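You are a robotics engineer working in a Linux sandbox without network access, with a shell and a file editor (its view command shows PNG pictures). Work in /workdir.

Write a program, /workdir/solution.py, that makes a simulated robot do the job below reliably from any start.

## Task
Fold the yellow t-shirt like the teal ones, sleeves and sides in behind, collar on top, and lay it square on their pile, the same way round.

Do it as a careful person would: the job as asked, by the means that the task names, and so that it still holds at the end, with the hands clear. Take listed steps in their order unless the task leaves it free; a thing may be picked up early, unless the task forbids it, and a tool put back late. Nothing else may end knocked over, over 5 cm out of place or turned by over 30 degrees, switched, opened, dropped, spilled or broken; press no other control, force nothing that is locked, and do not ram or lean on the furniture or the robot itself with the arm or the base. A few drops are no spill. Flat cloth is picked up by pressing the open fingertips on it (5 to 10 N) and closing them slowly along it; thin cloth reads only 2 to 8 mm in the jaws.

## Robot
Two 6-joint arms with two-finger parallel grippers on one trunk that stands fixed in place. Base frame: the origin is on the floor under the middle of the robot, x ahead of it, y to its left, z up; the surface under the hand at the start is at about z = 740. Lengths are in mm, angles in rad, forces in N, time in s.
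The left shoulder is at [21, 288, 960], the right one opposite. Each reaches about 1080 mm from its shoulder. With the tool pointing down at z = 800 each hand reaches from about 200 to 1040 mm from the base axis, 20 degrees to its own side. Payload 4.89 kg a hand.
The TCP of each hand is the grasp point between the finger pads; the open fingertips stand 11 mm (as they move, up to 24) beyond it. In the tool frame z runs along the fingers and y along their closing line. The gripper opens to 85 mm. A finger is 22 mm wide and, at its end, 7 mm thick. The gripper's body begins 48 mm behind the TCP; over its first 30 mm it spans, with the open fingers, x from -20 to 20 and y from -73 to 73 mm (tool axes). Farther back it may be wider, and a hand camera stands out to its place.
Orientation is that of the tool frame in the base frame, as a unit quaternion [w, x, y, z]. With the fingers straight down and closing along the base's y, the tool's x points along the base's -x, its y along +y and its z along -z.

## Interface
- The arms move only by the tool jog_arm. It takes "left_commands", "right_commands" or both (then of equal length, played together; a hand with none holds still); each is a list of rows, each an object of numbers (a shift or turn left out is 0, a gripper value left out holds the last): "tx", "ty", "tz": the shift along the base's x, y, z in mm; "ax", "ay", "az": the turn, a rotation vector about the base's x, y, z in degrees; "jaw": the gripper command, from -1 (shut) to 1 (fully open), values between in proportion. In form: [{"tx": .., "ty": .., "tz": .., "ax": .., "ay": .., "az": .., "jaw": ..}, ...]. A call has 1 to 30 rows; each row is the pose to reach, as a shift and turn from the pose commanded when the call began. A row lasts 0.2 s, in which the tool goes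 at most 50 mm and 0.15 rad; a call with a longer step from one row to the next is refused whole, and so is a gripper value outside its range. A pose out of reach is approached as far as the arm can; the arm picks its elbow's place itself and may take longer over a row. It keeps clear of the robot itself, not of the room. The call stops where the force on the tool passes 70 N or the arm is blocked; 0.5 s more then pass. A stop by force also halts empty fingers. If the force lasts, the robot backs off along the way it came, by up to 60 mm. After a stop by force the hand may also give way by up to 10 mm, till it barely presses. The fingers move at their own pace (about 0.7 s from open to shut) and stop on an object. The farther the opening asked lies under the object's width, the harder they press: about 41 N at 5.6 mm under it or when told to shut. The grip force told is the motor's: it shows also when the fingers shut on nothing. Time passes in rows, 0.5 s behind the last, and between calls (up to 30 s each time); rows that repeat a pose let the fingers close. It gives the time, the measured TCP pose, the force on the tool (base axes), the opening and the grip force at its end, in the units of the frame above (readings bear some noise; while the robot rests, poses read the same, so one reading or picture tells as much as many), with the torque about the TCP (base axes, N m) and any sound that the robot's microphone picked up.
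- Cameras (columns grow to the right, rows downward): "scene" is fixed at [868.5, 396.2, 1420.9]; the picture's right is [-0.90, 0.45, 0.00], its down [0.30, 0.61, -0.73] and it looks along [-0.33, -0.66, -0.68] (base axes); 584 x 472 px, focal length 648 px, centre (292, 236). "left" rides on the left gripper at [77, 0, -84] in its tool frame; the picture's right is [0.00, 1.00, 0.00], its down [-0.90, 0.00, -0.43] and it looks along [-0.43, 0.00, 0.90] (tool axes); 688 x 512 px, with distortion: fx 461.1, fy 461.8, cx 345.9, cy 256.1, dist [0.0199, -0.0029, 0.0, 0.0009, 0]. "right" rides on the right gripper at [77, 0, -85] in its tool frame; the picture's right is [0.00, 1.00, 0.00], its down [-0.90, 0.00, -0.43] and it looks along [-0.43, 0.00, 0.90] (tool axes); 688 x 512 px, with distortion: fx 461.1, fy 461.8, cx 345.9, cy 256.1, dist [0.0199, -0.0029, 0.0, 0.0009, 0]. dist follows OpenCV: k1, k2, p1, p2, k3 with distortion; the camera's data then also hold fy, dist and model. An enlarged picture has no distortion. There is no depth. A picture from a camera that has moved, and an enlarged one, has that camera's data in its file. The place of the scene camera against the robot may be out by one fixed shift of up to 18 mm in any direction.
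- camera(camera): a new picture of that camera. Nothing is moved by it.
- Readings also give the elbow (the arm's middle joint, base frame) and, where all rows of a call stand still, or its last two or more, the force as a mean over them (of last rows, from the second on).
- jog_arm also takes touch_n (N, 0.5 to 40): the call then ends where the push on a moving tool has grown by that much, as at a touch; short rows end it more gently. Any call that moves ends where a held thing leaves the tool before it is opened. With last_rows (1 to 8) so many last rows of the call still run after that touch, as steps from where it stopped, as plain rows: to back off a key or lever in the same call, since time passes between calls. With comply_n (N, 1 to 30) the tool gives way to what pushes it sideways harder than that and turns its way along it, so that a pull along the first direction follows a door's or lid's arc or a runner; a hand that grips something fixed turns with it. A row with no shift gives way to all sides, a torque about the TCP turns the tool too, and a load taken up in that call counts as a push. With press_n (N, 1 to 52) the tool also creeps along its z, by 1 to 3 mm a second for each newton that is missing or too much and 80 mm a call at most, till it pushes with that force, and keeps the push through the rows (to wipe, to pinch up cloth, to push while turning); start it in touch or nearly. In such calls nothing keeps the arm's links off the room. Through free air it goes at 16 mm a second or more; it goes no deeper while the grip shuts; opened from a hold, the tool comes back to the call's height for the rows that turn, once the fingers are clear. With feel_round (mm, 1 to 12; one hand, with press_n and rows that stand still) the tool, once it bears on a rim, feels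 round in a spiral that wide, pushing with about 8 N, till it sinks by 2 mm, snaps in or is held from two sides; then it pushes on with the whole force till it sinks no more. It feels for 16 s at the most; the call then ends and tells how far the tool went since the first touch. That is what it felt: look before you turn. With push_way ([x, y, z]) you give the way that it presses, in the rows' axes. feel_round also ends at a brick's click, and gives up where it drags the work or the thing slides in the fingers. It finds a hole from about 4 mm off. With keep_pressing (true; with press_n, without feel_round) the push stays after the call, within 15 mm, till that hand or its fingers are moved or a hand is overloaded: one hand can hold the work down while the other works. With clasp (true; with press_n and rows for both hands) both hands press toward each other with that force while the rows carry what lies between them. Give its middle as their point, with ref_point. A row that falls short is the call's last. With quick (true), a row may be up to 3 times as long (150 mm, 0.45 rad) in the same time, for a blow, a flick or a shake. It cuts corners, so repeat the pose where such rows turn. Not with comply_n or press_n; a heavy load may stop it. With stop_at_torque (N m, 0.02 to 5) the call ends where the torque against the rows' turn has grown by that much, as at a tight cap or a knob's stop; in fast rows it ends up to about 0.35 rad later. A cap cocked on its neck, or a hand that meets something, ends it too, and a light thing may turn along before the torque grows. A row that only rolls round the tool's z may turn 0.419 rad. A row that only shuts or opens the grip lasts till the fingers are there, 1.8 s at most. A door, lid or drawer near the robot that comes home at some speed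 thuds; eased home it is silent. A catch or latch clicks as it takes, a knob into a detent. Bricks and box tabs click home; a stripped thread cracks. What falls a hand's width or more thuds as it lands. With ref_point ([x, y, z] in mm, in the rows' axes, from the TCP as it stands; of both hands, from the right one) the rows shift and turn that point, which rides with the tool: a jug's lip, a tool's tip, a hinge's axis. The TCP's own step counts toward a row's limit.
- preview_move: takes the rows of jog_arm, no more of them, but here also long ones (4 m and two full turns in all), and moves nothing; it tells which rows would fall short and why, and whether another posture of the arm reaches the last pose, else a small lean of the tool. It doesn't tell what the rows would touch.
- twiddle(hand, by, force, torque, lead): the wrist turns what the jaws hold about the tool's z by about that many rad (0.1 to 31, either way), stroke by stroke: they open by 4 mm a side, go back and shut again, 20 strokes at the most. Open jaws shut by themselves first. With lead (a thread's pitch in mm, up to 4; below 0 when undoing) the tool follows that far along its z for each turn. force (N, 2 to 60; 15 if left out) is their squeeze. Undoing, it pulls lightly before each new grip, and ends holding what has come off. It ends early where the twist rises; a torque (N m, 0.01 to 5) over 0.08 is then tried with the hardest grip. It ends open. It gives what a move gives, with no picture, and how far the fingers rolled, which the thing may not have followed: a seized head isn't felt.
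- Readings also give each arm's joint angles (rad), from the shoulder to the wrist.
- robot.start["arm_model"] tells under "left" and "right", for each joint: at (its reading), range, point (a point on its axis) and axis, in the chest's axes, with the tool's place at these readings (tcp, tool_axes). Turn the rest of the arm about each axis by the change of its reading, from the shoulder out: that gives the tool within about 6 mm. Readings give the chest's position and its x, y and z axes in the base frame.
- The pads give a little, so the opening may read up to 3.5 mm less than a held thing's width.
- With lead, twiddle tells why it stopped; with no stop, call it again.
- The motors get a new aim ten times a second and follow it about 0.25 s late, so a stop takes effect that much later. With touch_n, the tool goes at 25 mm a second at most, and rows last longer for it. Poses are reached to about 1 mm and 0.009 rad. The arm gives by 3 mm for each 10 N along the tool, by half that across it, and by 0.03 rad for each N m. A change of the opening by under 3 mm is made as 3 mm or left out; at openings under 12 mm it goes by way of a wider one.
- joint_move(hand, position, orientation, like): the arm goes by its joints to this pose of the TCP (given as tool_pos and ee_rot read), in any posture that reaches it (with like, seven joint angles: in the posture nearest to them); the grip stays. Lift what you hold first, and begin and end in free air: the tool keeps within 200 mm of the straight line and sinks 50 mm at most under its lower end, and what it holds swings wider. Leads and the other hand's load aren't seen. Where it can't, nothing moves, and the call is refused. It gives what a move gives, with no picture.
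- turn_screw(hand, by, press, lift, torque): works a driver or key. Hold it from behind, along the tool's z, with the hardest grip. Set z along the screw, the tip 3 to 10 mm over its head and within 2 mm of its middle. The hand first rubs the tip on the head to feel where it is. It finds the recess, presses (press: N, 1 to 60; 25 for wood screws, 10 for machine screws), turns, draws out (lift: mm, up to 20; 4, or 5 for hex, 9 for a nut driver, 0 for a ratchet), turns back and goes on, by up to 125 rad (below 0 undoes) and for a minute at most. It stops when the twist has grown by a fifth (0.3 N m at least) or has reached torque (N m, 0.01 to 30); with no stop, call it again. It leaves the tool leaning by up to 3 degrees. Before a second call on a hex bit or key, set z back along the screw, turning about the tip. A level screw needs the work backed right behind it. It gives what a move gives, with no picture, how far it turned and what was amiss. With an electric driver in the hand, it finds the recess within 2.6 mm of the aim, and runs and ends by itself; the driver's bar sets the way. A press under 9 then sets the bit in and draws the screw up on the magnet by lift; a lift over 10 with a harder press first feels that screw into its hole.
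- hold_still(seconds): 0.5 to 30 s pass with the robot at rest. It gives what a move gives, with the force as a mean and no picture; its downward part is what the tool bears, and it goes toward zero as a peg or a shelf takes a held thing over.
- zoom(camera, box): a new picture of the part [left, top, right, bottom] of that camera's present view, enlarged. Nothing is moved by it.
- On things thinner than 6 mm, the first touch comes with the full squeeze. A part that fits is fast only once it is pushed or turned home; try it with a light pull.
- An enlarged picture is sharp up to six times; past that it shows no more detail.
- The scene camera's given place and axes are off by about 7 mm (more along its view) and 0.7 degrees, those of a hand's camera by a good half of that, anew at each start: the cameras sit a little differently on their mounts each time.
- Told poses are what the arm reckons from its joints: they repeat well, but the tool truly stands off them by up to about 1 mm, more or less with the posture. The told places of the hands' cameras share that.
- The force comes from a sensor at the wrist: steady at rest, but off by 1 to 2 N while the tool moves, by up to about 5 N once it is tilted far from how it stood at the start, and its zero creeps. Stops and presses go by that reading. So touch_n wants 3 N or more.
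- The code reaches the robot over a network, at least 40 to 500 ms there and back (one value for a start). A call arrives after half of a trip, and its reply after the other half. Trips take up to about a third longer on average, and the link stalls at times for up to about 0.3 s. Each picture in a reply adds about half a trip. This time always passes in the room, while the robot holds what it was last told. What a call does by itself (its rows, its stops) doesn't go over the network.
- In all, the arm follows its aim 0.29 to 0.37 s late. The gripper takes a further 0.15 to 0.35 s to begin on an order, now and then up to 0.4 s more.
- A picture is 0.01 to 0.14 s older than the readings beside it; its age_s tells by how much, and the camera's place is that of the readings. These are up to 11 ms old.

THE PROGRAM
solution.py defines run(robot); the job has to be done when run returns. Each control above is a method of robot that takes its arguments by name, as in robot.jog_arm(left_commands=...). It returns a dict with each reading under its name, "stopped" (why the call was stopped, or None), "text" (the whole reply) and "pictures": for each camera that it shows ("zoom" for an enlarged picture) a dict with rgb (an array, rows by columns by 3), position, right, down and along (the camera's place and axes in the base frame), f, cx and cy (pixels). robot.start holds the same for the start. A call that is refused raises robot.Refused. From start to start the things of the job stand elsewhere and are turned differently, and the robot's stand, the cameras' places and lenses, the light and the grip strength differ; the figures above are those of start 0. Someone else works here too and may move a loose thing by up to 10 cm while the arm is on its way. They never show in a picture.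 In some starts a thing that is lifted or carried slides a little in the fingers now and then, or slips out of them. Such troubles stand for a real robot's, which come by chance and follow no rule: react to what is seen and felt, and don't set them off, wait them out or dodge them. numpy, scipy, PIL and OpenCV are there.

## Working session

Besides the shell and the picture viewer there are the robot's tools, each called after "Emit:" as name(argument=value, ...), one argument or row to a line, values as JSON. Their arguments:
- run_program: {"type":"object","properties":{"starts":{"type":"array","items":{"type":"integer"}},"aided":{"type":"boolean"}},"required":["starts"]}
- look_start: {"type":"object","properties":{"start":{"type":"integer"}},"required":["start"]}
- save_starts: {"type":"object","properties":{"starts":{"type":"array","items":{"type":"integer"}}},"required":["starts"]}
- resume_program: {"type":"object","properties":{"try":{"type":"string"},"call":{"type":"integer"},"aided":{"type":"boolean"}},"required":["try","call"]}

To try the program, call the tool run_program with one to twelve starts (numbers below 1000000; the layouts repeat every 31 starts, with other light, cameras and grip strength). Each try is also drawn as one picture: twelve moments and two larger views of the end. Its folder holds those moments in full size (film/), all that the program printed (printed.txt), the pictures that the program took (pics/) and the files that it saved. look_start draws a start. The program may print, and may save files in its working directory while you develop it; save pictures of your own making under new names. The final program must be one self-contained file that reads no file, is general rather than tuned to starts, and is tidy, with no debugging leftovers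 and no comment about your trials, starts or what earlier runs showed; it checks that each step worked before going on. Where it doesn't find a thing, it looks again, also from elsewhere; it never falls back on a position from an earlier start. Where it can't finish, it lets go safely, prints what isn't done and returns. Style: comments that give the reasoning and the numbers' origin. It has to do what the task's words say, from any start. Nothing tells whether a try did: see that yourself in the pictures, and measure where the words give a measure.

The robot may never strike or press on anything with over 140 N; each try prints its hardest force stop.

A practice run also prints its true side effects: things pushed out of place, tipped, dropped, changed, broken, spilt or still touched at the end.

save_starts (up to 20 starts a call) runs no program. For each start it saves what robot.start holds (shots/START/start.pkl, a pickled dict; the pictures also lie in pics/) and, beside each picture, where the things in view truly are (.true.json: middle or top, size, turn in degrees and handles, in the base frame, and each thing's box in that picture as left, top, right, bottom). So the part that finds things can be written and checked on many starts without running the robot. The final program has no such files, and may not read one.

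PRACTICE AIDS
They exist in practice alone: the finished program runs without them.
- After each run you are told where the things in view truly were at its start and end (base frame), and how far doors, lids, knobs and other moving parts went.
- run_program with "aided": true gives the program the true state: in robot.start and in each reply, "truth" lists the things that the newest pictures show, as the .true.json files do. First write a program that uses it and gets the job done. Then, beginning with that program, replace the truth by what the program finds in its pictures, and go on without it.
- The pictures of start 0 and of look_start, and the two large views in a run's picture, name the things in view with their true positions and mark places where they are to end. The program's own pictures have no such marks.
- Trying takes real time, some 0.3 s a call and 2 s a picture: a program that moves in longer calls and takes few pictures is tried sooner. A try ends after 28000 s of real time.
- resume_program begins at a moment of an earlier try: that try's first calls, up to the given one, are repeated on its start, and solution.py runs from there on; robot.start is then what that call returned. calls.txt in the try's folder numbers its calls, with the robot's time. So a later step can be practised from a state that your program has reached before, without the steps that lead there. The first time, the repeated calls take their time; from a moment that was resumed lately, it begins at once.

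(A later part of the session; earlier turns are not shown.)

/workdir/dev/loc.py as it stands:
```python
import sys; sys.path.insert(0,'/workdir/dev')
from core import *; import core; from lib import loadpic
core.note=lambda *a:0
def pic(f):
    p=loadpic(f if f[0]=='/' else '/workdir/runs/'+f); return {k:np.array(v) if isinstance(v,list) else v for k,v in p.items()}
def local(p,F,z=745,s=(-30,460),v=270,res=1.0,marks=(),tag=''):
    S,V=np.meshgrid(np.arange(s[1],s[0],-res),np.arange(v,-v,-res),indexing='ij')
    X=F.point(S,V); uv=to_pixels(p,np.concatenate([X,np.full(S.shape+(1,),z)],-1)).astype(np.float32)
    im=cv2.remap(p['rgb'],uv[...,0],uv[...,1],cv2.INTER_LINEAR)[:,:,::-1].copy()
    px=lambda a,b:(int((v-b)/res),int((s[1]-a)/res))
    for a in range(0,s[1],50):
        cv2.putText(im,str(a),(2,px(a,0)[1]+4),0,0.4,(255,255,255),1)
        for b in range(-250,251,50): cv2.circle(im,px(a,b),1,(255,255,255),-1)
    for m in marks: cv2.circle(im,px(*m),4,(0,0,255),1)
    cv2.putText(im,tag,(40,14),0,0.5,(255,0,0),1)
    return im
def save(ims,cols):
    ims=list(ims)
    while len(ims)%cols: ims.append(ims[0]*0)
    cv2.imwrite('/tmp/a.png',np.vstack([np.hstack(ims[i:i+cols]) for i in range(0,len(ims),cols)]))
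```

```bash
cd /workdir; sed -n 900,1360p solution.py
```

```text
        for hand in HANDS:
            cost += strain(hand, sites.point(INSET, -SIDE[hand] * HEM_SPAN / 2))
            cost += strain(hand, sites.point(LENGTH - 40, -SIDE[hand] * 65))
        for side in (1, -1):
            corner, cuff = sites.point(24, side * 140), sites.point(315, side * 215)
            cost += np.minimum(strain("left", corner) + strain("right", cuff), strain("left", cuff) + strain("right", corner))
        rated = []
        for guess, frame in sites.best(cost + 0.6 * np.abs(sites.heading - 180), 12, 80):
            if not rated or guess < cheapest(rated)[0] + 20:
                rated.append((guess + 0.5 * self.folding_effort(frame), frame))
        return sorted(rated, key=lambda entry: entry[0])[:4]

    def claim_bench(self, frame):
        """Whether a shirt in this frame lies on one of the benches. That bench then counts as dearer,
        so that another gets its turn if the folding has to be done again."""
        apart = [norm(frame.origin - bench.origin) + 3 * abs(wrap(frame.heading - bench.heading)) for _, bench in self.benches]
        if min(apart) > 90:
            return False
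        cost, bench = self.benches.pop(np.argmin(apart))
        self.benches = sorted(self.benches + [(cost + 50, bench)], key=lambda entry: entry[0])
        return True

    def benching(self, pinch, span):
        """The plan, the end station and the way of the best laying by the hem on one of the benches."""
        options = []
        for cost, bench in self.benches:
            end, way = hem_station(bench, span=span), bench.heading + 180
            if not options or cost < cheapest(options)[0]:
                plan = self.carry(hang_and_lay(pinch, HEM_DROP, end, way, 20), square_to(pinch[3], 30))
                options.append((cost + 0.5 * plan.cost, plan, end, way))
        return cheapest(options)[1:]

    def swap_ends(self, pinch, span, drop, by_hem):
        """Where to lay the shirt so that its hem runs toward the robot and either hand can take either corner,
        which leaves free which side is down afterward. Gives a few costs, end stations and ways of laying."""
        sites = Sites(self.table, np.r_[np.arange(-140, -39, 10), np.arange(40, 141, 10)])
        cost = sites.crowding([(-15, 0), (-15, 160), (150, 160)], 45)
        cost += sites.crowding([(150, 160), (drop - 40, 165), (drop + 30, CUFF_SPAN / 2), (drop + 30, 0)], 15)
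        cost += sum(strain(hand, sites.point(INSET, side * HEM_SPAN / 2)) for hand in HANDS for side in (1, -1))
        bisector = np.mean([np.degrees(np.arctan2(*(sites.hem - BASE[hand][:2]).T[::-1])) for hand in HANDS], 0)
        cost += (np.abs(wrap(sites.heading - bisector)) - 90) ** 2 / 20
        first, last = (drop + 50, INSET) if by_hem else (-40, drop + 10)
        ends = []
        for turn in (90, -90):
            line = 90 + wrap(sites.heading + turn - 90)
            extra = np.maximum(np.abs(line - 90) - 110, 0) * 20 + np.abs(line - pinch[3]) * 0.05
            for hand, along in itertools.product(HANDS, (first, last)):
                extra += 0.3 * strain(hand, sites.point(along, SIDE[hand] * np.sign(turn) * span / 2))
            for guess, frame in sites.best(cost + extra, 8, 55):
                for grip in (hem_station(frame, 90), hem_station(frame, -90)):
                    guess += self.carry([grip], square_to(grip[3])).cost
                ends.append((guess, station(frame.point(last, 0), TABLE, frame.heading + turn, span), frame.heading + 180 * by_hem))
        return sorted(ends, key=lambda entry: entry[0])[:4]

    def swap(self, pinch, span, drop, by_hem):
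        """The plan, the end station and the way of the best such laying."""
        options = []
        for guess, end, way in self.swap_ends(pinch, span, drop, by_hem):
            plan = self.carry(hang_and_lay(pinch, drop, end, way), square_to(pinch[3], 30 if by_hem else 75))
            options.append((guess + 0.3 * plan.cost, plan, end, way))
        return cheapest(options)[1:]


# ---------------------------------------------------------------- the job

class Job:
    STEPS = 60  # seven do the job; the rest are for doing things again
    ROUNDS = 3  # of hanging the shirt one way, before another way is tried

    def __init__(self, robot):
        self.robot, self.space = robot, Space()
        self.arms = Arms(robot, self.space)
        self.planner = None
        self.skews = {}       # how far each hand's camera is out, to the right and down in its picture
        self.glares = {}      # and how much of its last picture was overexposed
        self.spot = None      # where the shirt is to be looked for
        self.folding = None   # its frame, once it has lain flat
        self.line = None      # the station where it was last let go, while it is being opened
        self.laid = None      # the point where its hem was last let go, while it is being spread
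        self.rounds = self.lays = self.folds = self.misses = 0  # how often each has come up in a row

    @property
    def pile(self):
        return self.space.pile

    # ------------------------------------------------------------ looking

    def shot(self, hand):
        picture = dict(self.robot.camera(camera=hand)["pictures"][hand])
        picture["position"] = picture["position"] - self.skews.get(hand, np.zeros(2)) @ [picture["right"], picture["down"]]
        view = View(picture)
        self.glares[hand] = view.glare
        return view

    def viewpoint(self, point, yaw=None, height=580.0, hands=HANDS, rolls=(0,)):
        """The hand that shows a point from most nearly above, the other arm parked, and its pose for each
        roll about the line of sight."""
        options = []
        for hand in hands:
            yaws = [arm_bearing(hand, point)] if yaw is None else [near_yaw(hand, point, yaw + turn) for turn in (0, -20, 20)]
            poses, costs = [], []
            for (k, heading), rise, slant in itertools.product(enumerate(yaws), (0, -40, -80), range(-8, 41, 6)):
                camera = at(point - (height + rise) * np.tan(np.radians(slant)) * unit(heading), TABLE + height + rise)
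                for roll in rolls:
                    # The camera sits 77 mm to the side of the fingers and 108 mm behind their tips,
                    # and looks 25.5 degrees across them. The point is put 5 degrees over the
                    # picture's middle, away from the fingers.
                    pose = np.r_[0, 0, 0, heading + roll, slant * unit(heading) + (5 - 25.5) * unit(heading + roll)]
                    pose[:3] = camera - rotation(pose).apply([77, 0, -108])
                    poses.append(pose)
                costs.append(abs(slant) - 0.15 * rise + 6 * (k > 0) + norm(point - BASE[hand][:2]) / 100)
            poses = np.array(poses)
            room = self.space.pair(*(poses if h == hand else PARK[h][None] for h in HANDS)).reshape(len(costs), -1)
            costs = np.array(costs) + 5 * np.maximum(10 - room.min(1), 0)
            # Seams do not show in a picture that is mostly overexposed.
            options.append((costs.min() + 40 * (self.glares.get(hand, 0) > 0.6), hand, poses.reshape(len(costs), -1, 6)[costs.argmin()]))
        return cheapest(options)[1:]

    def look_from(self, hand, pose):
        self.arms.travel({hand: pose}, opening=85)
        return self.shot(hand)

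    def look(self, point, yaw=None, height=580.0):
        hand, (pose,) = self.viewpoint(point, yaw, height)
        return self.look_from(hand, pose)

    def align_camera(self, hand):
        """A camera sits a little off its told place and axes, which shifts all that it shows by up to 10 mm. Turned
        half round on the spot, it shifts the shirt as far the other way. A third picture shows that the shirt stayed put."""
        _, poses = self.viewpoint(self.spot, hands=[hand], rolls=(-90, 90, -90))
        shirts = [self.look_from(hand, pose).shirt() for pose in poses]
        if all(shirts):
            first, turned, again = (shirt.centre for shirt in shirts)
            self.spot, picture = again, shirts[0].view.picture
            if all(shirt.whole for shirt in shirts) and norm(first - again) < 3 and norm(first - turned) < 35:
                self.skews[hand] = np.array([picture["right"], picture["down"]]) @ at(first - turned, 0) / 2

    def survey(self):
        """Map the table from four pairs of places, which together show all that is in reach."""
        views = []
        for x, y in ((420, 380), (760, 420), (720, 160), (400, 160)):
            self.arms.travel({hand: self.viewpoint(np.array([x, SIDE[hand] * y]), 0, hands=[hand])[1][0]
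                              for hand in HANDS}, opening=85)
            views += [self.shot(hand) for hand in HANDS]
        piles = [outline for outline in (view.pile() for view in views) if outline]
        shirts = [outline for outline in (view.shirt() for view in views) if outline]
        if not shirts or not (piles or self.pile):
            raise Setback("the yellow shirt or the teal pile is not in view")
        if piles and not (self.pile and self.ground(shirts[0].centre, 100) > TABLE):
            self.space.pile = Pile(max(piles, key=lambda outline: (outline.whole, outline.area)))
        self.spot = max(shirts, key=lambda outline: (outline.whole, outline.area)).centre
        self.space.table = TableMap(views)
        for hand in HANDS * 2:
            if hand not in self.skews:
                self.align_camera(hand)
        self.planner = Planner(self.space)

    def find_pile(self):
        """Measure the pile from close above; again, if it is not where it was."""
        for _ in range(3):
            outline = self.look(self.pile.centre, height=500).pile()
            if outline is None:
                break
            before, self.space.pile = self.pile, Pile(outline)
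            if norm(self.pile.centre - before.centre) < 40:
                return
        self.planner = None
        raise Setback("the pile is not where it was")

    def ground(self, point, margin=15):
        return PILE_TOP if self.pile.covers(point, margin) else TABLE

    def off_pile(self, point, shirt):
        """The point, moved toward the shirt's middle if the open fingers would come down on the pile's edge."""
        inward = (shirt.centre - point) / norm(shirt.centre - point)
        return next((near for near in point + np.outer(range(0, 41, 4), inward) if not self.pile.covers(near, 34)), point)

    def find_shirt(self):
        """The shirt's outline. While it is being folded, the picture is lined up with it."""
        for _ in range(2):
            if self.ground(self.spot) > TABLE:
                view = self.look(self.spot, height=480)
                shirt = view.shirt(PILE_TOP + 12)
            else:
                view = self.look(self.spot, self.folding and self.folding.heading + 180)
                shirt = view.shirt()
            if shirt is None or self.space.table.outdated(view):
                self.planner = None
                raise Setback("the table is not as it was")
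            moved, self.spot = norm(shirt.centre - self.spot), shirt.centre
            if moved < (90 if shirt.whole else 30):
                break
        return shirt

    # ------------------------------------------------------------ handling cloth

    def pinch(self, plan, gap=30.0, least=1.3, slide=None):
        """Press the open fingertips on the cloth where a plan begins, slide them along the table if asked, and
        close them. A grip under 1.3 mm is one layer, which does not bear the shirt. After a miss they press
        harder and, from above, take a wider bite."""
        misses, self.misses = self.misses, self.misses + 1
        if plan.room < LEAST_ROOM:
            raise Setback("the arms have no room for the next step")
        if slide is None:
            gap, shifts = min(gap + 9 * misses, 66), np.zeros((2, 3))
        else:
            shifts = np.outer([0, 0, 0.5, 1, 1], at(slide, 0))
        self.arms.travel({hand: path[0] + 45 * LIFT for hand, path in plan.paths.items()}, opening=gap)
        self.arms.follow({hand: [path[0] + 7 * LIFT] for hand, path in plan.paths.items()}, step=25, touch_n=10)
        rows = [jog_row(shift, opening=gap) for shift in shifts] + [jog_row(shifts[-1], opening=rest) for rest in (gap / 2, 0)]
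        self.arms.jog(press_n=10 if misses else 7, push_way=[0, 0, -1], **{hand + "_commands": rows for hand in plan.paths})
        if not all(least < self.arms.width(hand) < 15 for hand in plan.paths):
            raise Setback("a pinch took too little cloth")
        self.misses = 0

    def release(self, hands):
        """Open just enough to free the cloth without pushing it about."""
        self.arms.set_jaws({hand: min(self.arms.width(hand) + 20, 85) for hand in hands})
        self.arms.withdraw(hands)

    def carry(self, paths, step, first=1):
        """Follow paths with the pinched cloth and let go at their end. Tells whether the grips held."""
        self.arms.follow({hand: path[first:] for hand, path in paths.items()}, step)
        held = all(map(self.arms.holds, paths))
        self.release(paths)
        return held

    def let_go(self):
        """Lower what the hands still hold, and free them."""
        poses = {hand: self.arms.pose(hand) for hand in HANDS if self.arms.width(hand) < 15}
        if poses:
            with contextlib.suppress(Setback, self.robot.Refused):
                self.arms.follow({hand: [pose - max(pose[2] - LOW_TRAVEL, 0) * LIFT] for hand, pose in poses.items()}, step=25)
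            with contextlib.suppress(Setback, self.robot.Refused):
                self.release(poses)

    def stretch(self):
        """Draw the hands apart till the cloth is taut (4 N), and give their station, eased off a little."""
        def present():
            left, right = (self.arms.pose(hand) for hand in HANDS)
            return between(left[:2], right[:2], left[2])

        line, span = present()[3:5]
        steps = np.arange(1, max(3, 1 + int((CUFF_SPAN + 100 - span) / 30)))
        self.arms.jog(touch_n=4, **{hand + "_commands": [
            jog_row(at(SIDE[hand] * 15 * k * unit(line), 0)) for k in steps] for hand in HANDS})
        return present() - [0, 0, 0, 0, 32, 0]

    # ------------------------------------------------------------ from a heap to a flat shirt

    def fetch(self, shirt, end=None):
        """Lift the shirt clear with one hand, by an end or else by its middle, and trail it out over the bench."""
        point = shirt.centre if end is None else end
        if end is None and self.ground(point) > TABLE:
            point = point + 50 * self.pile.frame.axes[0]
        if end is None and shirt.depth(point) < 15:
            point = shirt.grip_near(shirt.points[norm(shirt.points - point).argmin()])
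        plan = self.planner.fetch(point, self.ground(point, 34) + 5)
        if end is not None and (plan.room < LEAST_ROOM or self.misses > 4):
            return self.fetch(shirt)
        self.pinch(plan, gap=48 if end is None else 36)
        self.spot, self.laid = self.planner.benches[0][1].point(LENGTH / 2, 0), None
        # Hung by a hem corner or a cuff, the far end is the opposite one. Hung by its middle, it has to be
        # hung once more for that.
        (*_, before, last), = plan.paths.values()
        self.line, self.rounds = station(last, TABLE, bearing(last - before) + 90, 0), self.ROUNDS * (end is None)
        self.carry(plan.paths, 45)

    def far_ends(self, shirt):
        """The two points farthest apart. If the shirt has just been hung, what hung lowest then is a cuff or
        a hem corner: that is taken, with the point farthest from it."""
        apart = norm(shirt.points[:, None] - shirt.points)
        if self.line is None:
            first = apart.max(1).argmax()
        else:
            first = np.abs((shirt.points - self.line[:2]) @ unit(self.line[3] + 90)).argmax()
        return shirt.points[[first, apart[first].argmax()]]

    def open_by_ends(self, shirt, ends):
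        """Hang the shirt by two ends and lay it out. The cuffs are the pair that best leaves the hem open; a hem
        corner and the opposite cuff lead to them in the next round. If the rounds lead nowhere, it is fetched."""
        grips = [self.off_pile(shirt.grip_near(end, 28 + 8 * min(self.misses, 3)), shirt) for end in ends]
        pinches = [pinch for pinch in (between(*grips), between(*grips[::-1])) if abs(pinch[3] - 90) < 115]
        if pinches[0][4] < 140 or max(map(self.ground, grips)) > TABLE:
            return self.fetch(shirt)
        if self.misses > 2 or self.rounds >= self.ROUNDS:
            return self.fetch(shirt, grips[self.misses % 2])
        plan, end, way = min((self.planner.swap(pinch, CUFF_SPAN, CUFF_DROP, False) for pinch in pinches),
                             key=lambda option: option[0].cost)
        if plan.room < LEAST_ROOM:
            return self.fetch(shirt, grips[0])
        self.pinch(plan)
        self.spot, self.line, self.laid = end[:2] - 150 * unit(way), None, None
        self.rounds += 1
        # The stretch is a plain shift, so it is made with a lean that has room at both of its ends.
        lifts = [{hand: path[1:3] + [np.r_[path[k][:4], path[lean][4:]] for k in (2, 3)]
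                  for hand, path in plan.paths.items()} for lean in (3, 2)]
        lift = max(lifts, key=lambda paths: min(self.space.along(paths), 10))
        self.arms.follow({hand: path[:-1] for hand, path in lift.items()})
        paths = {hand: path[3:] for hand, path in plan.paths.items()}
        if all(map(self.arms.holds, HANDS)):
            raised = self.stretch()
            end[4] = min(raised[4], CUFF_SPAN + 25)
            paths = self.planner.carry([raised] + lay_from(raised, CUFF_DROP, end, way), begin=self.arms.poses()).paths
        if self.carry(paths, 45):
            self.line = end

    def spread(self, shirt, hem, first, second):
        """Hang the shirt by its hem and lay it on the bench. For it to land face down, the right hand needs
        the corner left of the heading if it lies face down now, else the other. Where the arms would
        have to cross for that, it is first laid where they need not."""
        inset = INSET + 4 * self.misses
        grips = [self.off_pile(corner + inset * (hem.axes[0] + side * hem.axes[1]), shirt)
                 for corner, side in ((first, -1), (second, 1))]
        if not face_up(shirt, hem):
            grips.reverse()
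        pinch = between(*grips)
        # The hem gives, and lies smoother for a light pull.
        span = pinch[4] + max(WIDTH + 6 - norm(second - first), 0)
        plan, end, way = self.planner.benching(pinch, span)
        if plan.room < LEAST_ROOM or abs(pinch[3] - 90) > 118:
            plan, end, way = self.planner.swap(between(*grips[::-1]), span, HEM_DROP, True)
        if plan.room < LEAST_ROOM or self.misses > 2:
            return self.open_by_ends(shirt, self.far_ends(shirt))
        self.pinch(plan)
        self.spot, self.line = end[:2] - (LENGTH / 2 - INSET) * unit(way), None
        self.lays += 1
        self.laid = end[:2] if self.carry(plan.paths, 45) else None

    # ------------------------------------------------------------ from a flat shirt to the pile

    def turn_over(self, moves, way, height, slack, gap=30.0):
        plan = self.planner.fold(moves, way, height, slack)
        self.pinch(plan, gap)
        self.carry(plan.paths, 30)

    def side_moves(self, shirt, side):
        """The moves that turn in what is still out of one side: its hem corner, its cuff or both."""
        frame, moves = self.folding, []

        def move(point, half):
            return side_move(frame, side, *frame.local(self.off_pile(point, shirt)) * [1, side], half)

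        half = PILE_WIDTH / 2 - 1
        hem, _ = frame.ends(shirt, side * 110, 20)
        corner = frame.edge(shirt, side, max(hem, 0) + 35, 10)[0]
        if corner > half + 25:
            moves.append(move(frame.point(max(hem, 0) + 24, side * (corner - 16 - 3 * self.misses)), half - 2))
        tip = sleeve_tip(shirt, frame, side)
        if side * frame.local(tip)[1] > half + 25:
            # The pinch and the bend take up about 10 mm of the sleeve's length.
            moves.append(move(shirt.grip_near(tip, 42 + 6 * self.misses), half + 5))
        return moves

    def halve(self, strip):
        """Turn the hem up so that the fold comes as far below the collar's top as the teal shirts are long.
        The pinch and the bend take up 18 mm."""
        frame = self.folding
        landing = 2 * (frame.ends(strip)[1] - PILE_LENGTH) - 18
        moves = []
        for side in (1, -1):
            across = side * (frame.edge(strip, side, frame.ends(strip)[0] + 35)[0] - 22)
            along = frame.ends(strip, across, 8)[0] + INSET + 3 * self.misses
            moves.append((frame.point(along, across), frame.point(landing - along, across)))
        self.turn_over(moves, frame.heading + 180, 26, 30, gap=36)

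    def stack(self, packet):
        frame = self.folding
        fold = np.array([frame.ends(packet, across, 10)[0] for across in (65, -65)])
        self.find_pile()
        # The innermost layers turn 10 mm inside the fold's rim, so the fingers slide in that much deeper; more after a miss.
        slide = 11 + 5 * min(self.misses, 2)
        plan = self.planner.stacking(Frame(frame.point(fold.mean(), 0), frame.heading), frame.widths(packet, fold.mean() + 30)[0], slide)
        # Both lower fingers have to come down 9 mm beside the fold, also where it lies askew. Its eight
        # layers read 6.5 mm or more; with fewer, the sides would swing open.
        self.pinch(plan, 2 * (FOLD_INSET + 9) + min(np.ptp(fold), 15), max(6.4 - self.misses, 2), slide * frame.axes[0])
        self.spot, self.folding = self.pile.centre, None
        # In one go and briskly: while it hangs, the sides slowly swing open.
        self.carry(plan.paths, [49] * 2 + [70] * 3 + [49] * 6)

    def fold(self, shirt):
        """Do the fold that the outline calls for. Tells whether it called for one."""
        frame = self.folding
        begin, top = frame.ends(shirt)
        self.folds += 1
        if self.folds > 9 or not top - begin > 150:
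            return False
        whole = top - begin > LENGTH - 50
        # A hem corner that is bunched ends up inside, so the strip is judged from above it.
        along = np.linspace(begin + (100 if whole else 25), top - 65, 13)
        for side in (1, -1):
            moves = self.side_moves(shirt, side) if whole else []
            if moves:
                self.turn_over(moves, frame.heading + 90 * side, 20, 60)
                return True
        # Both sides are in. Only a strip or packet near the pile's size can end up neat.
        if not np.all(np.abs(frame.widths(shirt, along) - PILE_WIDTH + 7) < 32):
            return False
        self.folding = frame.centred(shirt, along)
        if whole:
            self.halve(shirt)
        elif abs(top - begin - PILE_LENGTH) < 35:
            self.stack(shirt)
        else:
            return False
        return True

    # ------------------------------------------------------------ the whole

    def advance(self, shirt):
        """Do the step that the shirt's present state calls for."""
        if self.folding and self.fold(shirt):
            return
        hem = self.folding is None and find_hem(shirt, self.laid)
        # The cameras' scale is good to about 2 %, so a shirt that will not lie any wider is taken as it is.
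        body = hem and not face_up(shirt, hem[0]) and body_frame(shirt, hem[0], min(4 + 5 * self.lays, 24))
        self.folding = None
        if body and self.planner.claim_bench(body):
            self.folding, self.laid = body, None
            self.rounds = self.lays = self.folds = 0
            self.fold(shirt)
        elif not hem:
            self.open_by_ends(shirt, self.far_ends(shirt))
        elif self.lays % (self.ROUNDS + 1) < self.ROUNDS:
            self.spread(shirt, *hem)
        else:
            # A hem that is rolled up or held off its side seams stays so; hanging by the cuffs shakes that out.
            self.lays, self.rounds = self.lays + 1, 0
            self.open_by_ends(shirt, [sleeve_tip(shirt, hem[0], side) for side in (1, -1)])

    def run(self):
        """Work till the shirt lies neatly on the pile, and give what is not done."""
        for left in range(self.STEPS, -1, -1):
            undone = ["the shirt is not on the pile"]
            try:
                if self.planner is None:
                    self.survey()
                shirt = self.find_shirt()
                if self.ground(shirt.centre) > TABLE:
                    undone = self.pile.faults(shirt, spare=0.15 if left > self.STEPS * 2 / 3 else 0)
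                    # Taking it off again is only worth it with enough steps left to fold it anew.
                    if not undone or left < self.STEPS / 3:
                        break
                    print("Folding it anew:", "; ".join(undone))
                    self.fetch(shirt)
                elif left:
                    self.advance(shirt)
            except (Setback, self.robot.Refused) as setback:
                print("Setback:", setback)
                self.let_go()
            except ValueError:
                print("Setback: the shirt's outline cannot be measured")
                self.folding, self.misses = None, self.misses + 1
                self.let_go()
        return undone


def run(robot):
    undone = Job(robot).run()
    print("Not done: " + "; ".join(undone) if undone else "The shirt lies folded on the pile.")
```

Emit:
run_program(
  starts=[2041,2020,2027,2043,2015,2018,2023,2030,2033,2036,2038,2045],
  aided=false,
)

```text
start 2041: the program ran to its end; ended at 283 s after 112 calls; force stops 0; side effects: none; picture: runs/037_start2041/film.png
truly, at the start (base frame, mm): yellow t-shirt middle [811.0, 177.0, 772.0], its own corners (two of the hem, then the upper outer ends) [[866.0, 234.0, 741.0], [818.0, 179.0, 741.0], [708.0, 215.0, 741.0], [904.0, 158.0, 741.0]], the middle of its top edge [734.0, 136.0, 745.0], 20% lying open; folded teal t-shirt middle [537.0, 125.0, 771.0], turned -57.0 degrees; folded teal t-shirt middle [544.0, 125.0, 750.0], turned -59.0 degrees
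truly, at the end (base frame, mm): yellow t-shirt middle [527.0, 123.0, 796.0], its own corners (two of the hem, then the upper outer ends) [[567.0, 257.0, 791.0], [625.0, 112.0, 793.0], [544.0, 177.0, 793.0], [535.0, 167.0, 787.0]], the middle of its top edge [632.0, 171.0, 783.0], 29% lying open; folded teal t-shirt middle [537.0, 125.0, 771.0], turned -57.0 degrees; folded teal t-shirt middle [544.0, 125.0, 750.0], turned -59.0 degrees
The shirt lies folded on the pile.

start 2020: the program ran to its end; ended at 294 s after 110 calls; force stops 0; side effects: none; picture: runs/037_start2020/film.png
truly, at the start (base frame, mm): yellow t-shirt middle [772.0, -112.0, 772.0], its own corners (two of the hem, then the upper outer ends) [[849.0, -92.0, 741.0], [779.0, -115.0, 741.0], [704.0, -26.0, 741.0], [841.0, -177.0, 741.0]], the middle of its top edge [685.0, -107.0, 745.0], 21% lying open; folded teal t-shirt middle [399.0, 3.0, 771.0], turned -87.0 degrees; folded teal t-shirt middle [408.0, 6.0, 750.0], turned -88.0 degrees
truly, at the end (base frame, mm): yellow t-shirt middle [386.0, 7.0, 796.0], its own corners (two of the hem, then the upper outer ends) [[475.0, 58.0, 791.0], [473.0, -48.0, 789.0], [430.0, 25.0, 797.0], [408.0, -5.0, 795.0]], the middle of its top edge [500.0, 6.0, 783.0], 28% lying open; folded teal t-shirt middle [399.0, 3.0, 771.0], turned -87.0 degrees; folded teal t-shirt middle [408.0, 6.0, 750.0], turned -88.0 degrees
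The shirt lies folded on the pile.

start 2027: the program ran to its end; ended at 333 s after 110 calls; force stops 0; side effects: none; picture: runs/037_start2027/film.png
truly, at the start (base frame, mm): yellow t-shirt middle [634.0, -207.0, 772.0], its own corners (two of the hem, then the upper outer ends) [[711.0, -224.0, 741.0], [639.0, -212.0, 741.0], [613.0, -99.0, 741.0], [666.0, -296.0, 741.0]], the middle of its top edge [559.0, -163.0, 745.0], 21% lying open; folded teal t-shirt middle [410.0, -3.0, 771.0], turned -63.0 degrees; folded teal t-shirt middle [415.0, -3.0, 750.0], turned -65.0 degrees
truly, at the end (base frame, mm): yellow t-shirt middle [402.0, -10.0, 795.0], its own corners (two of the hem, then the upper outer ends) [[465.0, 71.0, 790.0], [496.0, -16.0, 793.0], [417.0, 31.0, 806.0], [458.0, -8.0, 791.0]], the middle of its top edge [511.0, 30.0, 783.0], 29% lying open; folded teal t-shirt middle [410.0, -3.0, 771.0], turned -63.0 degrees; folded teal t-shirt middle [415.0, -3.0, 750.0], turned -65.0 degrees
The shirt lies folded on the pile.

start 2043: the program ran to its end; ended at 1521 s after 504 calls; force stops 0; side effects: none; picture: runs/037_start2043/film.png
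truly, at the start (base frame, mm): yellow t-shirt middle [714.0, -161.0, 772.0], its own corners (two of the hem, then the upper outer ends) [[792.0, -146.0, 741.0], [721.0, -163.0, 741.0], [652.0, -69.0, 741.0], [779.0, -230.0, 741.0]], the middle of its top edge [628.0, -149.0, 745.0], 20% lying open; folded teal t-shirt middle [477.0, 38.0, 771.0], turned -101.0 degrees; folded teal t-shirt middle [483.0, 32.0, 750.0], turned -102.0 degrees
truly, at the end (base frame, mm): yellow t-shirt middle [475.0, 44.0, 796.0], its own corners (two of the hem, then the upper outer ends) [[569.0, 98.0, 791.0], [547.0, -33.0, 788.0], [502.0, -26.0, 795.0], [501.0, 91.0, 792.0]], the middle of its top edge [591.0, 36.0, 783.0], 28% lying open; folded teal t-shirt middle [477.0, 37.0, 771.0], turned -101.0 degrees; folded teal t-shirt middle [483.0, 32.0, 750.0], turned -102.0 degrees
Folding it anew: its collar is not in the middle
Setback: a pinch took too little cloth
Setback: a pinch took too little cloth
The shirt lies folded on the pile.

start 2015: the program ran to its end; ended at 294 s after 117 calls; force stops 0; side effects: none; picture: runs/037_start2015/film.png
truly, at the start (base frame, mm): yellow t-shirt middle [828.0, -100.0, 772.0], its own corners (two of the hem, then the upper outer ends) [[907.0, -106.0, 741.0], [834.0, -104.0, 741.0], [792.0, 5.0, 741.0], [871.0, -184.0, 741.0]], the middle of its top edge [748.0, -66.0, 745.0], 21% lying open; folded teal t-shirt middle [634.0, 206.0, 771.0], turned -97.0 degrees; folded teal t-shirt middle [640.0, 200.0, 750.0], turned -99.0 degrees
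truly, at the end (base frame, mm): yellow t-shirt middle [618.0, 211.0, 797.0], its own corners (two of the hem, then the upper outer ends) [[713.0, 240.0, 793.0], [696.0, 179.0, 792.0], [622.0, 205.0, 809.0], [640.0, 196.0, 799.0]], the middle of its top edge [740.0, 208.0, 783.0], 27% lying open; folded teal t-shirt middle [633.0, 206.0, 771.0], turned -97.0 degrees; folded teal t-shirt middle [640.0, 200.0, 750.0], turned -99.0 degrees
The shirt lies folded on the pile.

start 2018: the program ran to its end; ended at 291 s after 111 calls; force stops 0; side effects: none; picture: runs/037_start2018/film.png
truly, at the start (base frame, mm): yellow t-shirt middle [767.0, -94.0, 772.0], its own corners (two of the hem, then the upper outer ends) [[846.0, -89.0, 741.0], [774.0, -98.0, 741.0], [717.0, 4.0, 741.0], [823.0, -171.0, 741.0]], the middle of its top edge [683.0, -73.0, 745.0], 20% lying open; folded teal t-shirt middle [532.0, 175.0, 771.0], turned -88.0 degrees; folded teal t-shirt middle [541.0, 177.0, 750.0], turned -89.0 degrees
truly, at the end (base frame, mm): yellow t-shirt middle [525.0, 176.0, 796.0], its own corners (two of the hem, then the upper outer ends) [[613.0, 216.0, 785.0], [599.0, 148.0, 802.0], [547.0, 218.0, 808.0], [555.0, 152.0, 793.0]], the middle of its top edge [641.0, 173.0, 783.0], 27% lying open; folded teal t-shirt middle [532.0, 175.0, 771.0], turned -88.0 degrees; folded teal t-shirt middle [541.0, 177.0, 750.0], turned -89.0 degrees
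The shirt lies folded on the pile.

start 2023: the program ran to its end; ended at 288 s after 110 calls; force stops 0; side effects: none; picture: runs/037_start2023/film.png
truly, at the start (base frame, mm): yellow t-shirt middle [676.0, -106.0, 772.0], its own corners (two of the hem, then the upper outer ends) [[750.0, -78.0, 741.0], [683.0, -107.0, 741.0], [600.0, -26.0, 741.0], [751.0, -163.0, 741.0]], the middle of its top edge [589.0, -109.0, 745.0], 20% lying open; folded teal t-shirt middle [429.0, 145.0, 771.0], turned -123.0 degrees
truly, at the end (base frame, mm): yellow t-shirt middle [422.0, 155.0, 796.0], its own corners (two of the hem, then the upper outer ends) [[521.0, 154.0, 795.0], [462.0, 81.0, 787.0], [446.0, 144.0, 795.0], [420.0, 141.0, 792.0]], the middle of its top edge [531.0, 95.0, 783.0], 30% lying open; folded teal t-shirt middle [429.0, 145.0, 771.0], turned -123.0 degrees
The shirt lies folded on the pile.

start 2030: the program ran to its end; ended at 288 s after 109 calls; force stops 0; side effects: none; picture: runs/037_start2030/film.png
truly, at the start (base frame, mm): yellow t-shirt middle [782.0, 288.0, 772.0], its own corners (two of the hem, then the upper outer ends) [[862.0, 287.0, 741.0], [789.0, 284.0, 741.0], [740.0, 390.0, 741.0], [831.0, 207.0, 741.0]], the middle of its top edge [700.0, 317.0, 745.0], 21% lying open; folded teal t-shirt middle [515.0, 460.0, 771.0], turned -80.0 degrees
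truly, at the end (base frame, mm): yellow t-shirt middle [510.0, 462.0, 795.0], its own corners (two of the hem, then the upper outer ends) [[585.0, 557.0, 783.0], [608.0, 428.0, 783.0], [527.0, 493.0, 804.0], [537.0, 449.0, 793.0]], the middle of its top edge [631.0, 482.0, 780.0], 30% lying open
The shirt lies folded on the pile.

start 2033: the program ran to its end; ended at 294 s after 109 calls; force stops 0; side effects: none; picture: runs/037_start2033/film.png
truly, at the start (base frame, mm): yellow t-shirt middle [735.0, 312.0, 772.0], its own corners (two of the hem, then the upper outer ends) [[813.0, 328.0, 741.0], [743.0, 310.0, 741.0], [672.0, 403.0, 741.0], [801.0, 244.0, 741.0]], the middle of its top edge [649.0, 323.0, 745.0], 20% lying open; folded teal t-shirt middle [507.0, 480.0, 771.0], turned -103.0 degrees; folded teal t-shirt middle [512.0, 475.0, 750.0], turned -104.0 degrees
truly, at the end (base frame, mm): yellow t-shirt middle [496.0, 479.0, 796.0], its own corners (two of the hem, then the upper outer ends) [[591.0, 490.0, 788.0], [560.0, 424.0, 783.0], [515.0, 496.0, 797.0], [548.0, 452.0, 790.0]], the middle of its top edge [608.0, 438.0, 783.0], 28% lying open; folded teal t-shirt middle [507.0, 480.0, 771.0], turned -103.0 degrees; folded teal t-shirt middle [512.0, 475.0, 750.0], turned -104.0 degrees
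The shirt lies folded on the pile.

start 2036: the program ran to its end; ended at 277 s after 112 calls; force stops 0; side effects: none; picture: runs/037_start2036/film.png
truly, at the start (base frame, mm): yellow t-shirt middle [750.0, 409.0, 772.0], its own corners (two of the hem, then the upper outer ends) [[827.0, 389.0, 741.0], [756.0, 404.0, 741.0], [733.0, 518.0, 741.0], [779.0, 319.0, 741.0]], the middle of its top edge [677.0, 456.0, 745.0], 21% lying open; folded teal t-shirt middle [411.0, 508.0, 771.0], turned -69.0 degrees; folded teal t-shirt middle [418.0, 511.0, 750.0], turned -70.0 degrees
truly, at the end (base frame, mm): yellow t-shirt middle [403.0, 508.0, 795.0], its own corners (two of the hem, then the upper outer ends) [[456.0, 593.0, 789.0], [484.0, 515.0, 800.0], [418.0, 543.0, 800.0], [457.0, 502.0, 794.0]], the middle of its top edge [524.0, 548.0, 782.0], 30% lying open; folded teal t-shirt middle [418.0, 511.0, 750.0], turned -70.0 degrees
The shirt lies folded on the pile.

start 2038: the program ran to its end; ended at 286 s after 113 calls; force stops 0; side effects: none; picture: runs/037_start2038/film.png
truly, at the start (base frame, mm): yellow t-shirt middle [619.0, -80.0, 772.0], its own corners (two of the hem, then the upper outer ends) [[692.0, -49.0, 741.0], [627.0, -81.0, 741.0], [540.0, -3.0, 741.0], [697.0, -134.0, 741.0]], the middle of its top edge [533.0, -86.0, 745.0], 20% lying open; folded teal t-shirt middle [412.0, 134.0, 771.0], turned -97.0 degrees; folded teal t-shirt middle [418.0, 129.0, 750.0], turned -98.0 degrees
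truly, at the end (base frame, mm): yellow t-shirt middle [405.0, 138.0, 796.0], its own corners (two of the hem, then the upper outer ends) [[492.0, 175.0, 789.0], [490.0, 95.0, 783.0], [453.0, 156.0, 801.0], [429.0, 119.0, 800.0]], the middle of its top edge [524.0, 122.0, 782.0], 28% lying open; folded teal t-shirt middle [412.0, 134.0, 771.0], turned -97.0 degrees; folded teal t-shirt middle [418.0, 129.0, 750.0], turned -98.0 degrees
The shirt lies folded on the pile.

start 2045: the program ran to its end; ended at 290 s after 109 calls; force stops 0; side effects: none; picture: runs/037_start2045/film.png
truly, at the start (base frame, mm): yellow t-shirt middle [747.0, -3.0, 772.0], its own corners (two of the hem, then the upper outer ends) [[825.0, 12.0, 741.0], [754.0, -5.0, 741.0], [686.0, 89.0, 741.0], [811.0, -72.0, 741.0]], the middle of its top edge [661.0, 9.0, 745.0], 21% lying open; folded teal t-shirt middle [412.0, 297.0, 771.0], turned -88.0 degrees; folded teal t-shirt middle [422.0, 300.0, 750.0], turned -89.0 degrees
truly, at the end (base frame, mm): yellow t-shirt middle [390.0, 300.0, 794.0], its own corners (two of the hem, then the upper outer ends) [[468.0, 355.0, 786.0], [473.0, 264.0, 791.0], [408.0, 327.0, 801.0], [429.0, 271.0, 788.0]], the middle of its top edge [505.0, 307.0, 783.0], 28% lying open; folded teal t-shirt middle [412.0, 297.0, 771.0], turned -88.0 degrees; folded teal t-shirt middle [422.0, 300.0, 750.0], turned -89.0 degrees
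The shirt lies folded on the pile.
```

```bash
cd /workdir; cat dev/res2.py; python dev/res2.py "037_*" 4; ls runs/037_start2041 runs/037_start2041/pics | head -60
```

```text
import sys,glob,re,os; sys.path.insert(0,'/workdir/dev')
from loc import *; from data import PILE
# every look at the shirt on the pile
ims=[]
for g in sys.argv[1].split():
  for r in sorted(glob.glob('/workdir/runs/'+g)):
    n=int(r.split('start')[-1].split('_')[0]); x,y,a=PILE[n%31]; c=np.array([x,y]); F=Frame(c,a+90); last=-9
    for f in [f for f in sorted(glob.glob(r+'/pics/*t.png')) if int(os.path.basename(f)[:3])>40]:
        p=pic(f)
        if not 1100<p['position'][2]<1262: continue
        sh=View(p).shirt(794)
        if not sh or norm(sh.centre-c)>70 or not sh.whole: continue
        S,V=np.meshgrid(np.arange(150,-140,-1.2),np.arange(135,-135,-1.2),indexing='ij')
        uv=to_pixels(p,np.concatenate([F.point(S,V),np.full(S.shape+(1,),792.)],-1)).astype(np.float32)
        im=cv2.remap(p['rgb'],uv[...,0],uv[...,1],cv2.INTER_LINEAR)[:,:,::-1].copy()
        cv2.rectangle(im,(int(41/1.2),30),(int(229/1.2),int(264/1.2)),(255,255,255),1); cv2.putText(im,os.path.basename(r)[1:].replace('_start','/')+' '+os.path.basename(f)[:3],(3,14),0,0.5,(255,0,0),1)
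        k=int(os.path.basename(f)[:3])
        if k-last<8: ims.pop()
        ims.append(im); last=k
save(ims,int(sys.argv[2]) if len(sys.argv)>2 else 8)
runs/037_start2041:
calls.txt
film
film.png
pics
printed.txt
solution.py

runs/037_start2041/pics:
000_left.json
000_left.png
000_right.json
000_right.png
000_scene.json
000_scene.png
003_left.json
003_left.png
004_right.json
004_right.png
008_left.json
008_left.png
009_right.json
009_right.png
012_left.json
012_left.png
013_right.json
013_right.png
017_left.json
017_left.png
018_right.json
018_right.png
021_left.json
021_left.png
026_left.json
026_left.png
030_left.json
030_left.png
034_right.json
034_right.png
038_right.json
038_right.png
042_right.json
042_right.png
046_left.json
046_left.png
066_right.json
066_right.png
081_right.json
081_right.png
095_right.json
095_right.png
109_left.json
109_left.png
123_right.json
123_right.png
127_left.json
127_left.png
140_left.json
140_left.png
```

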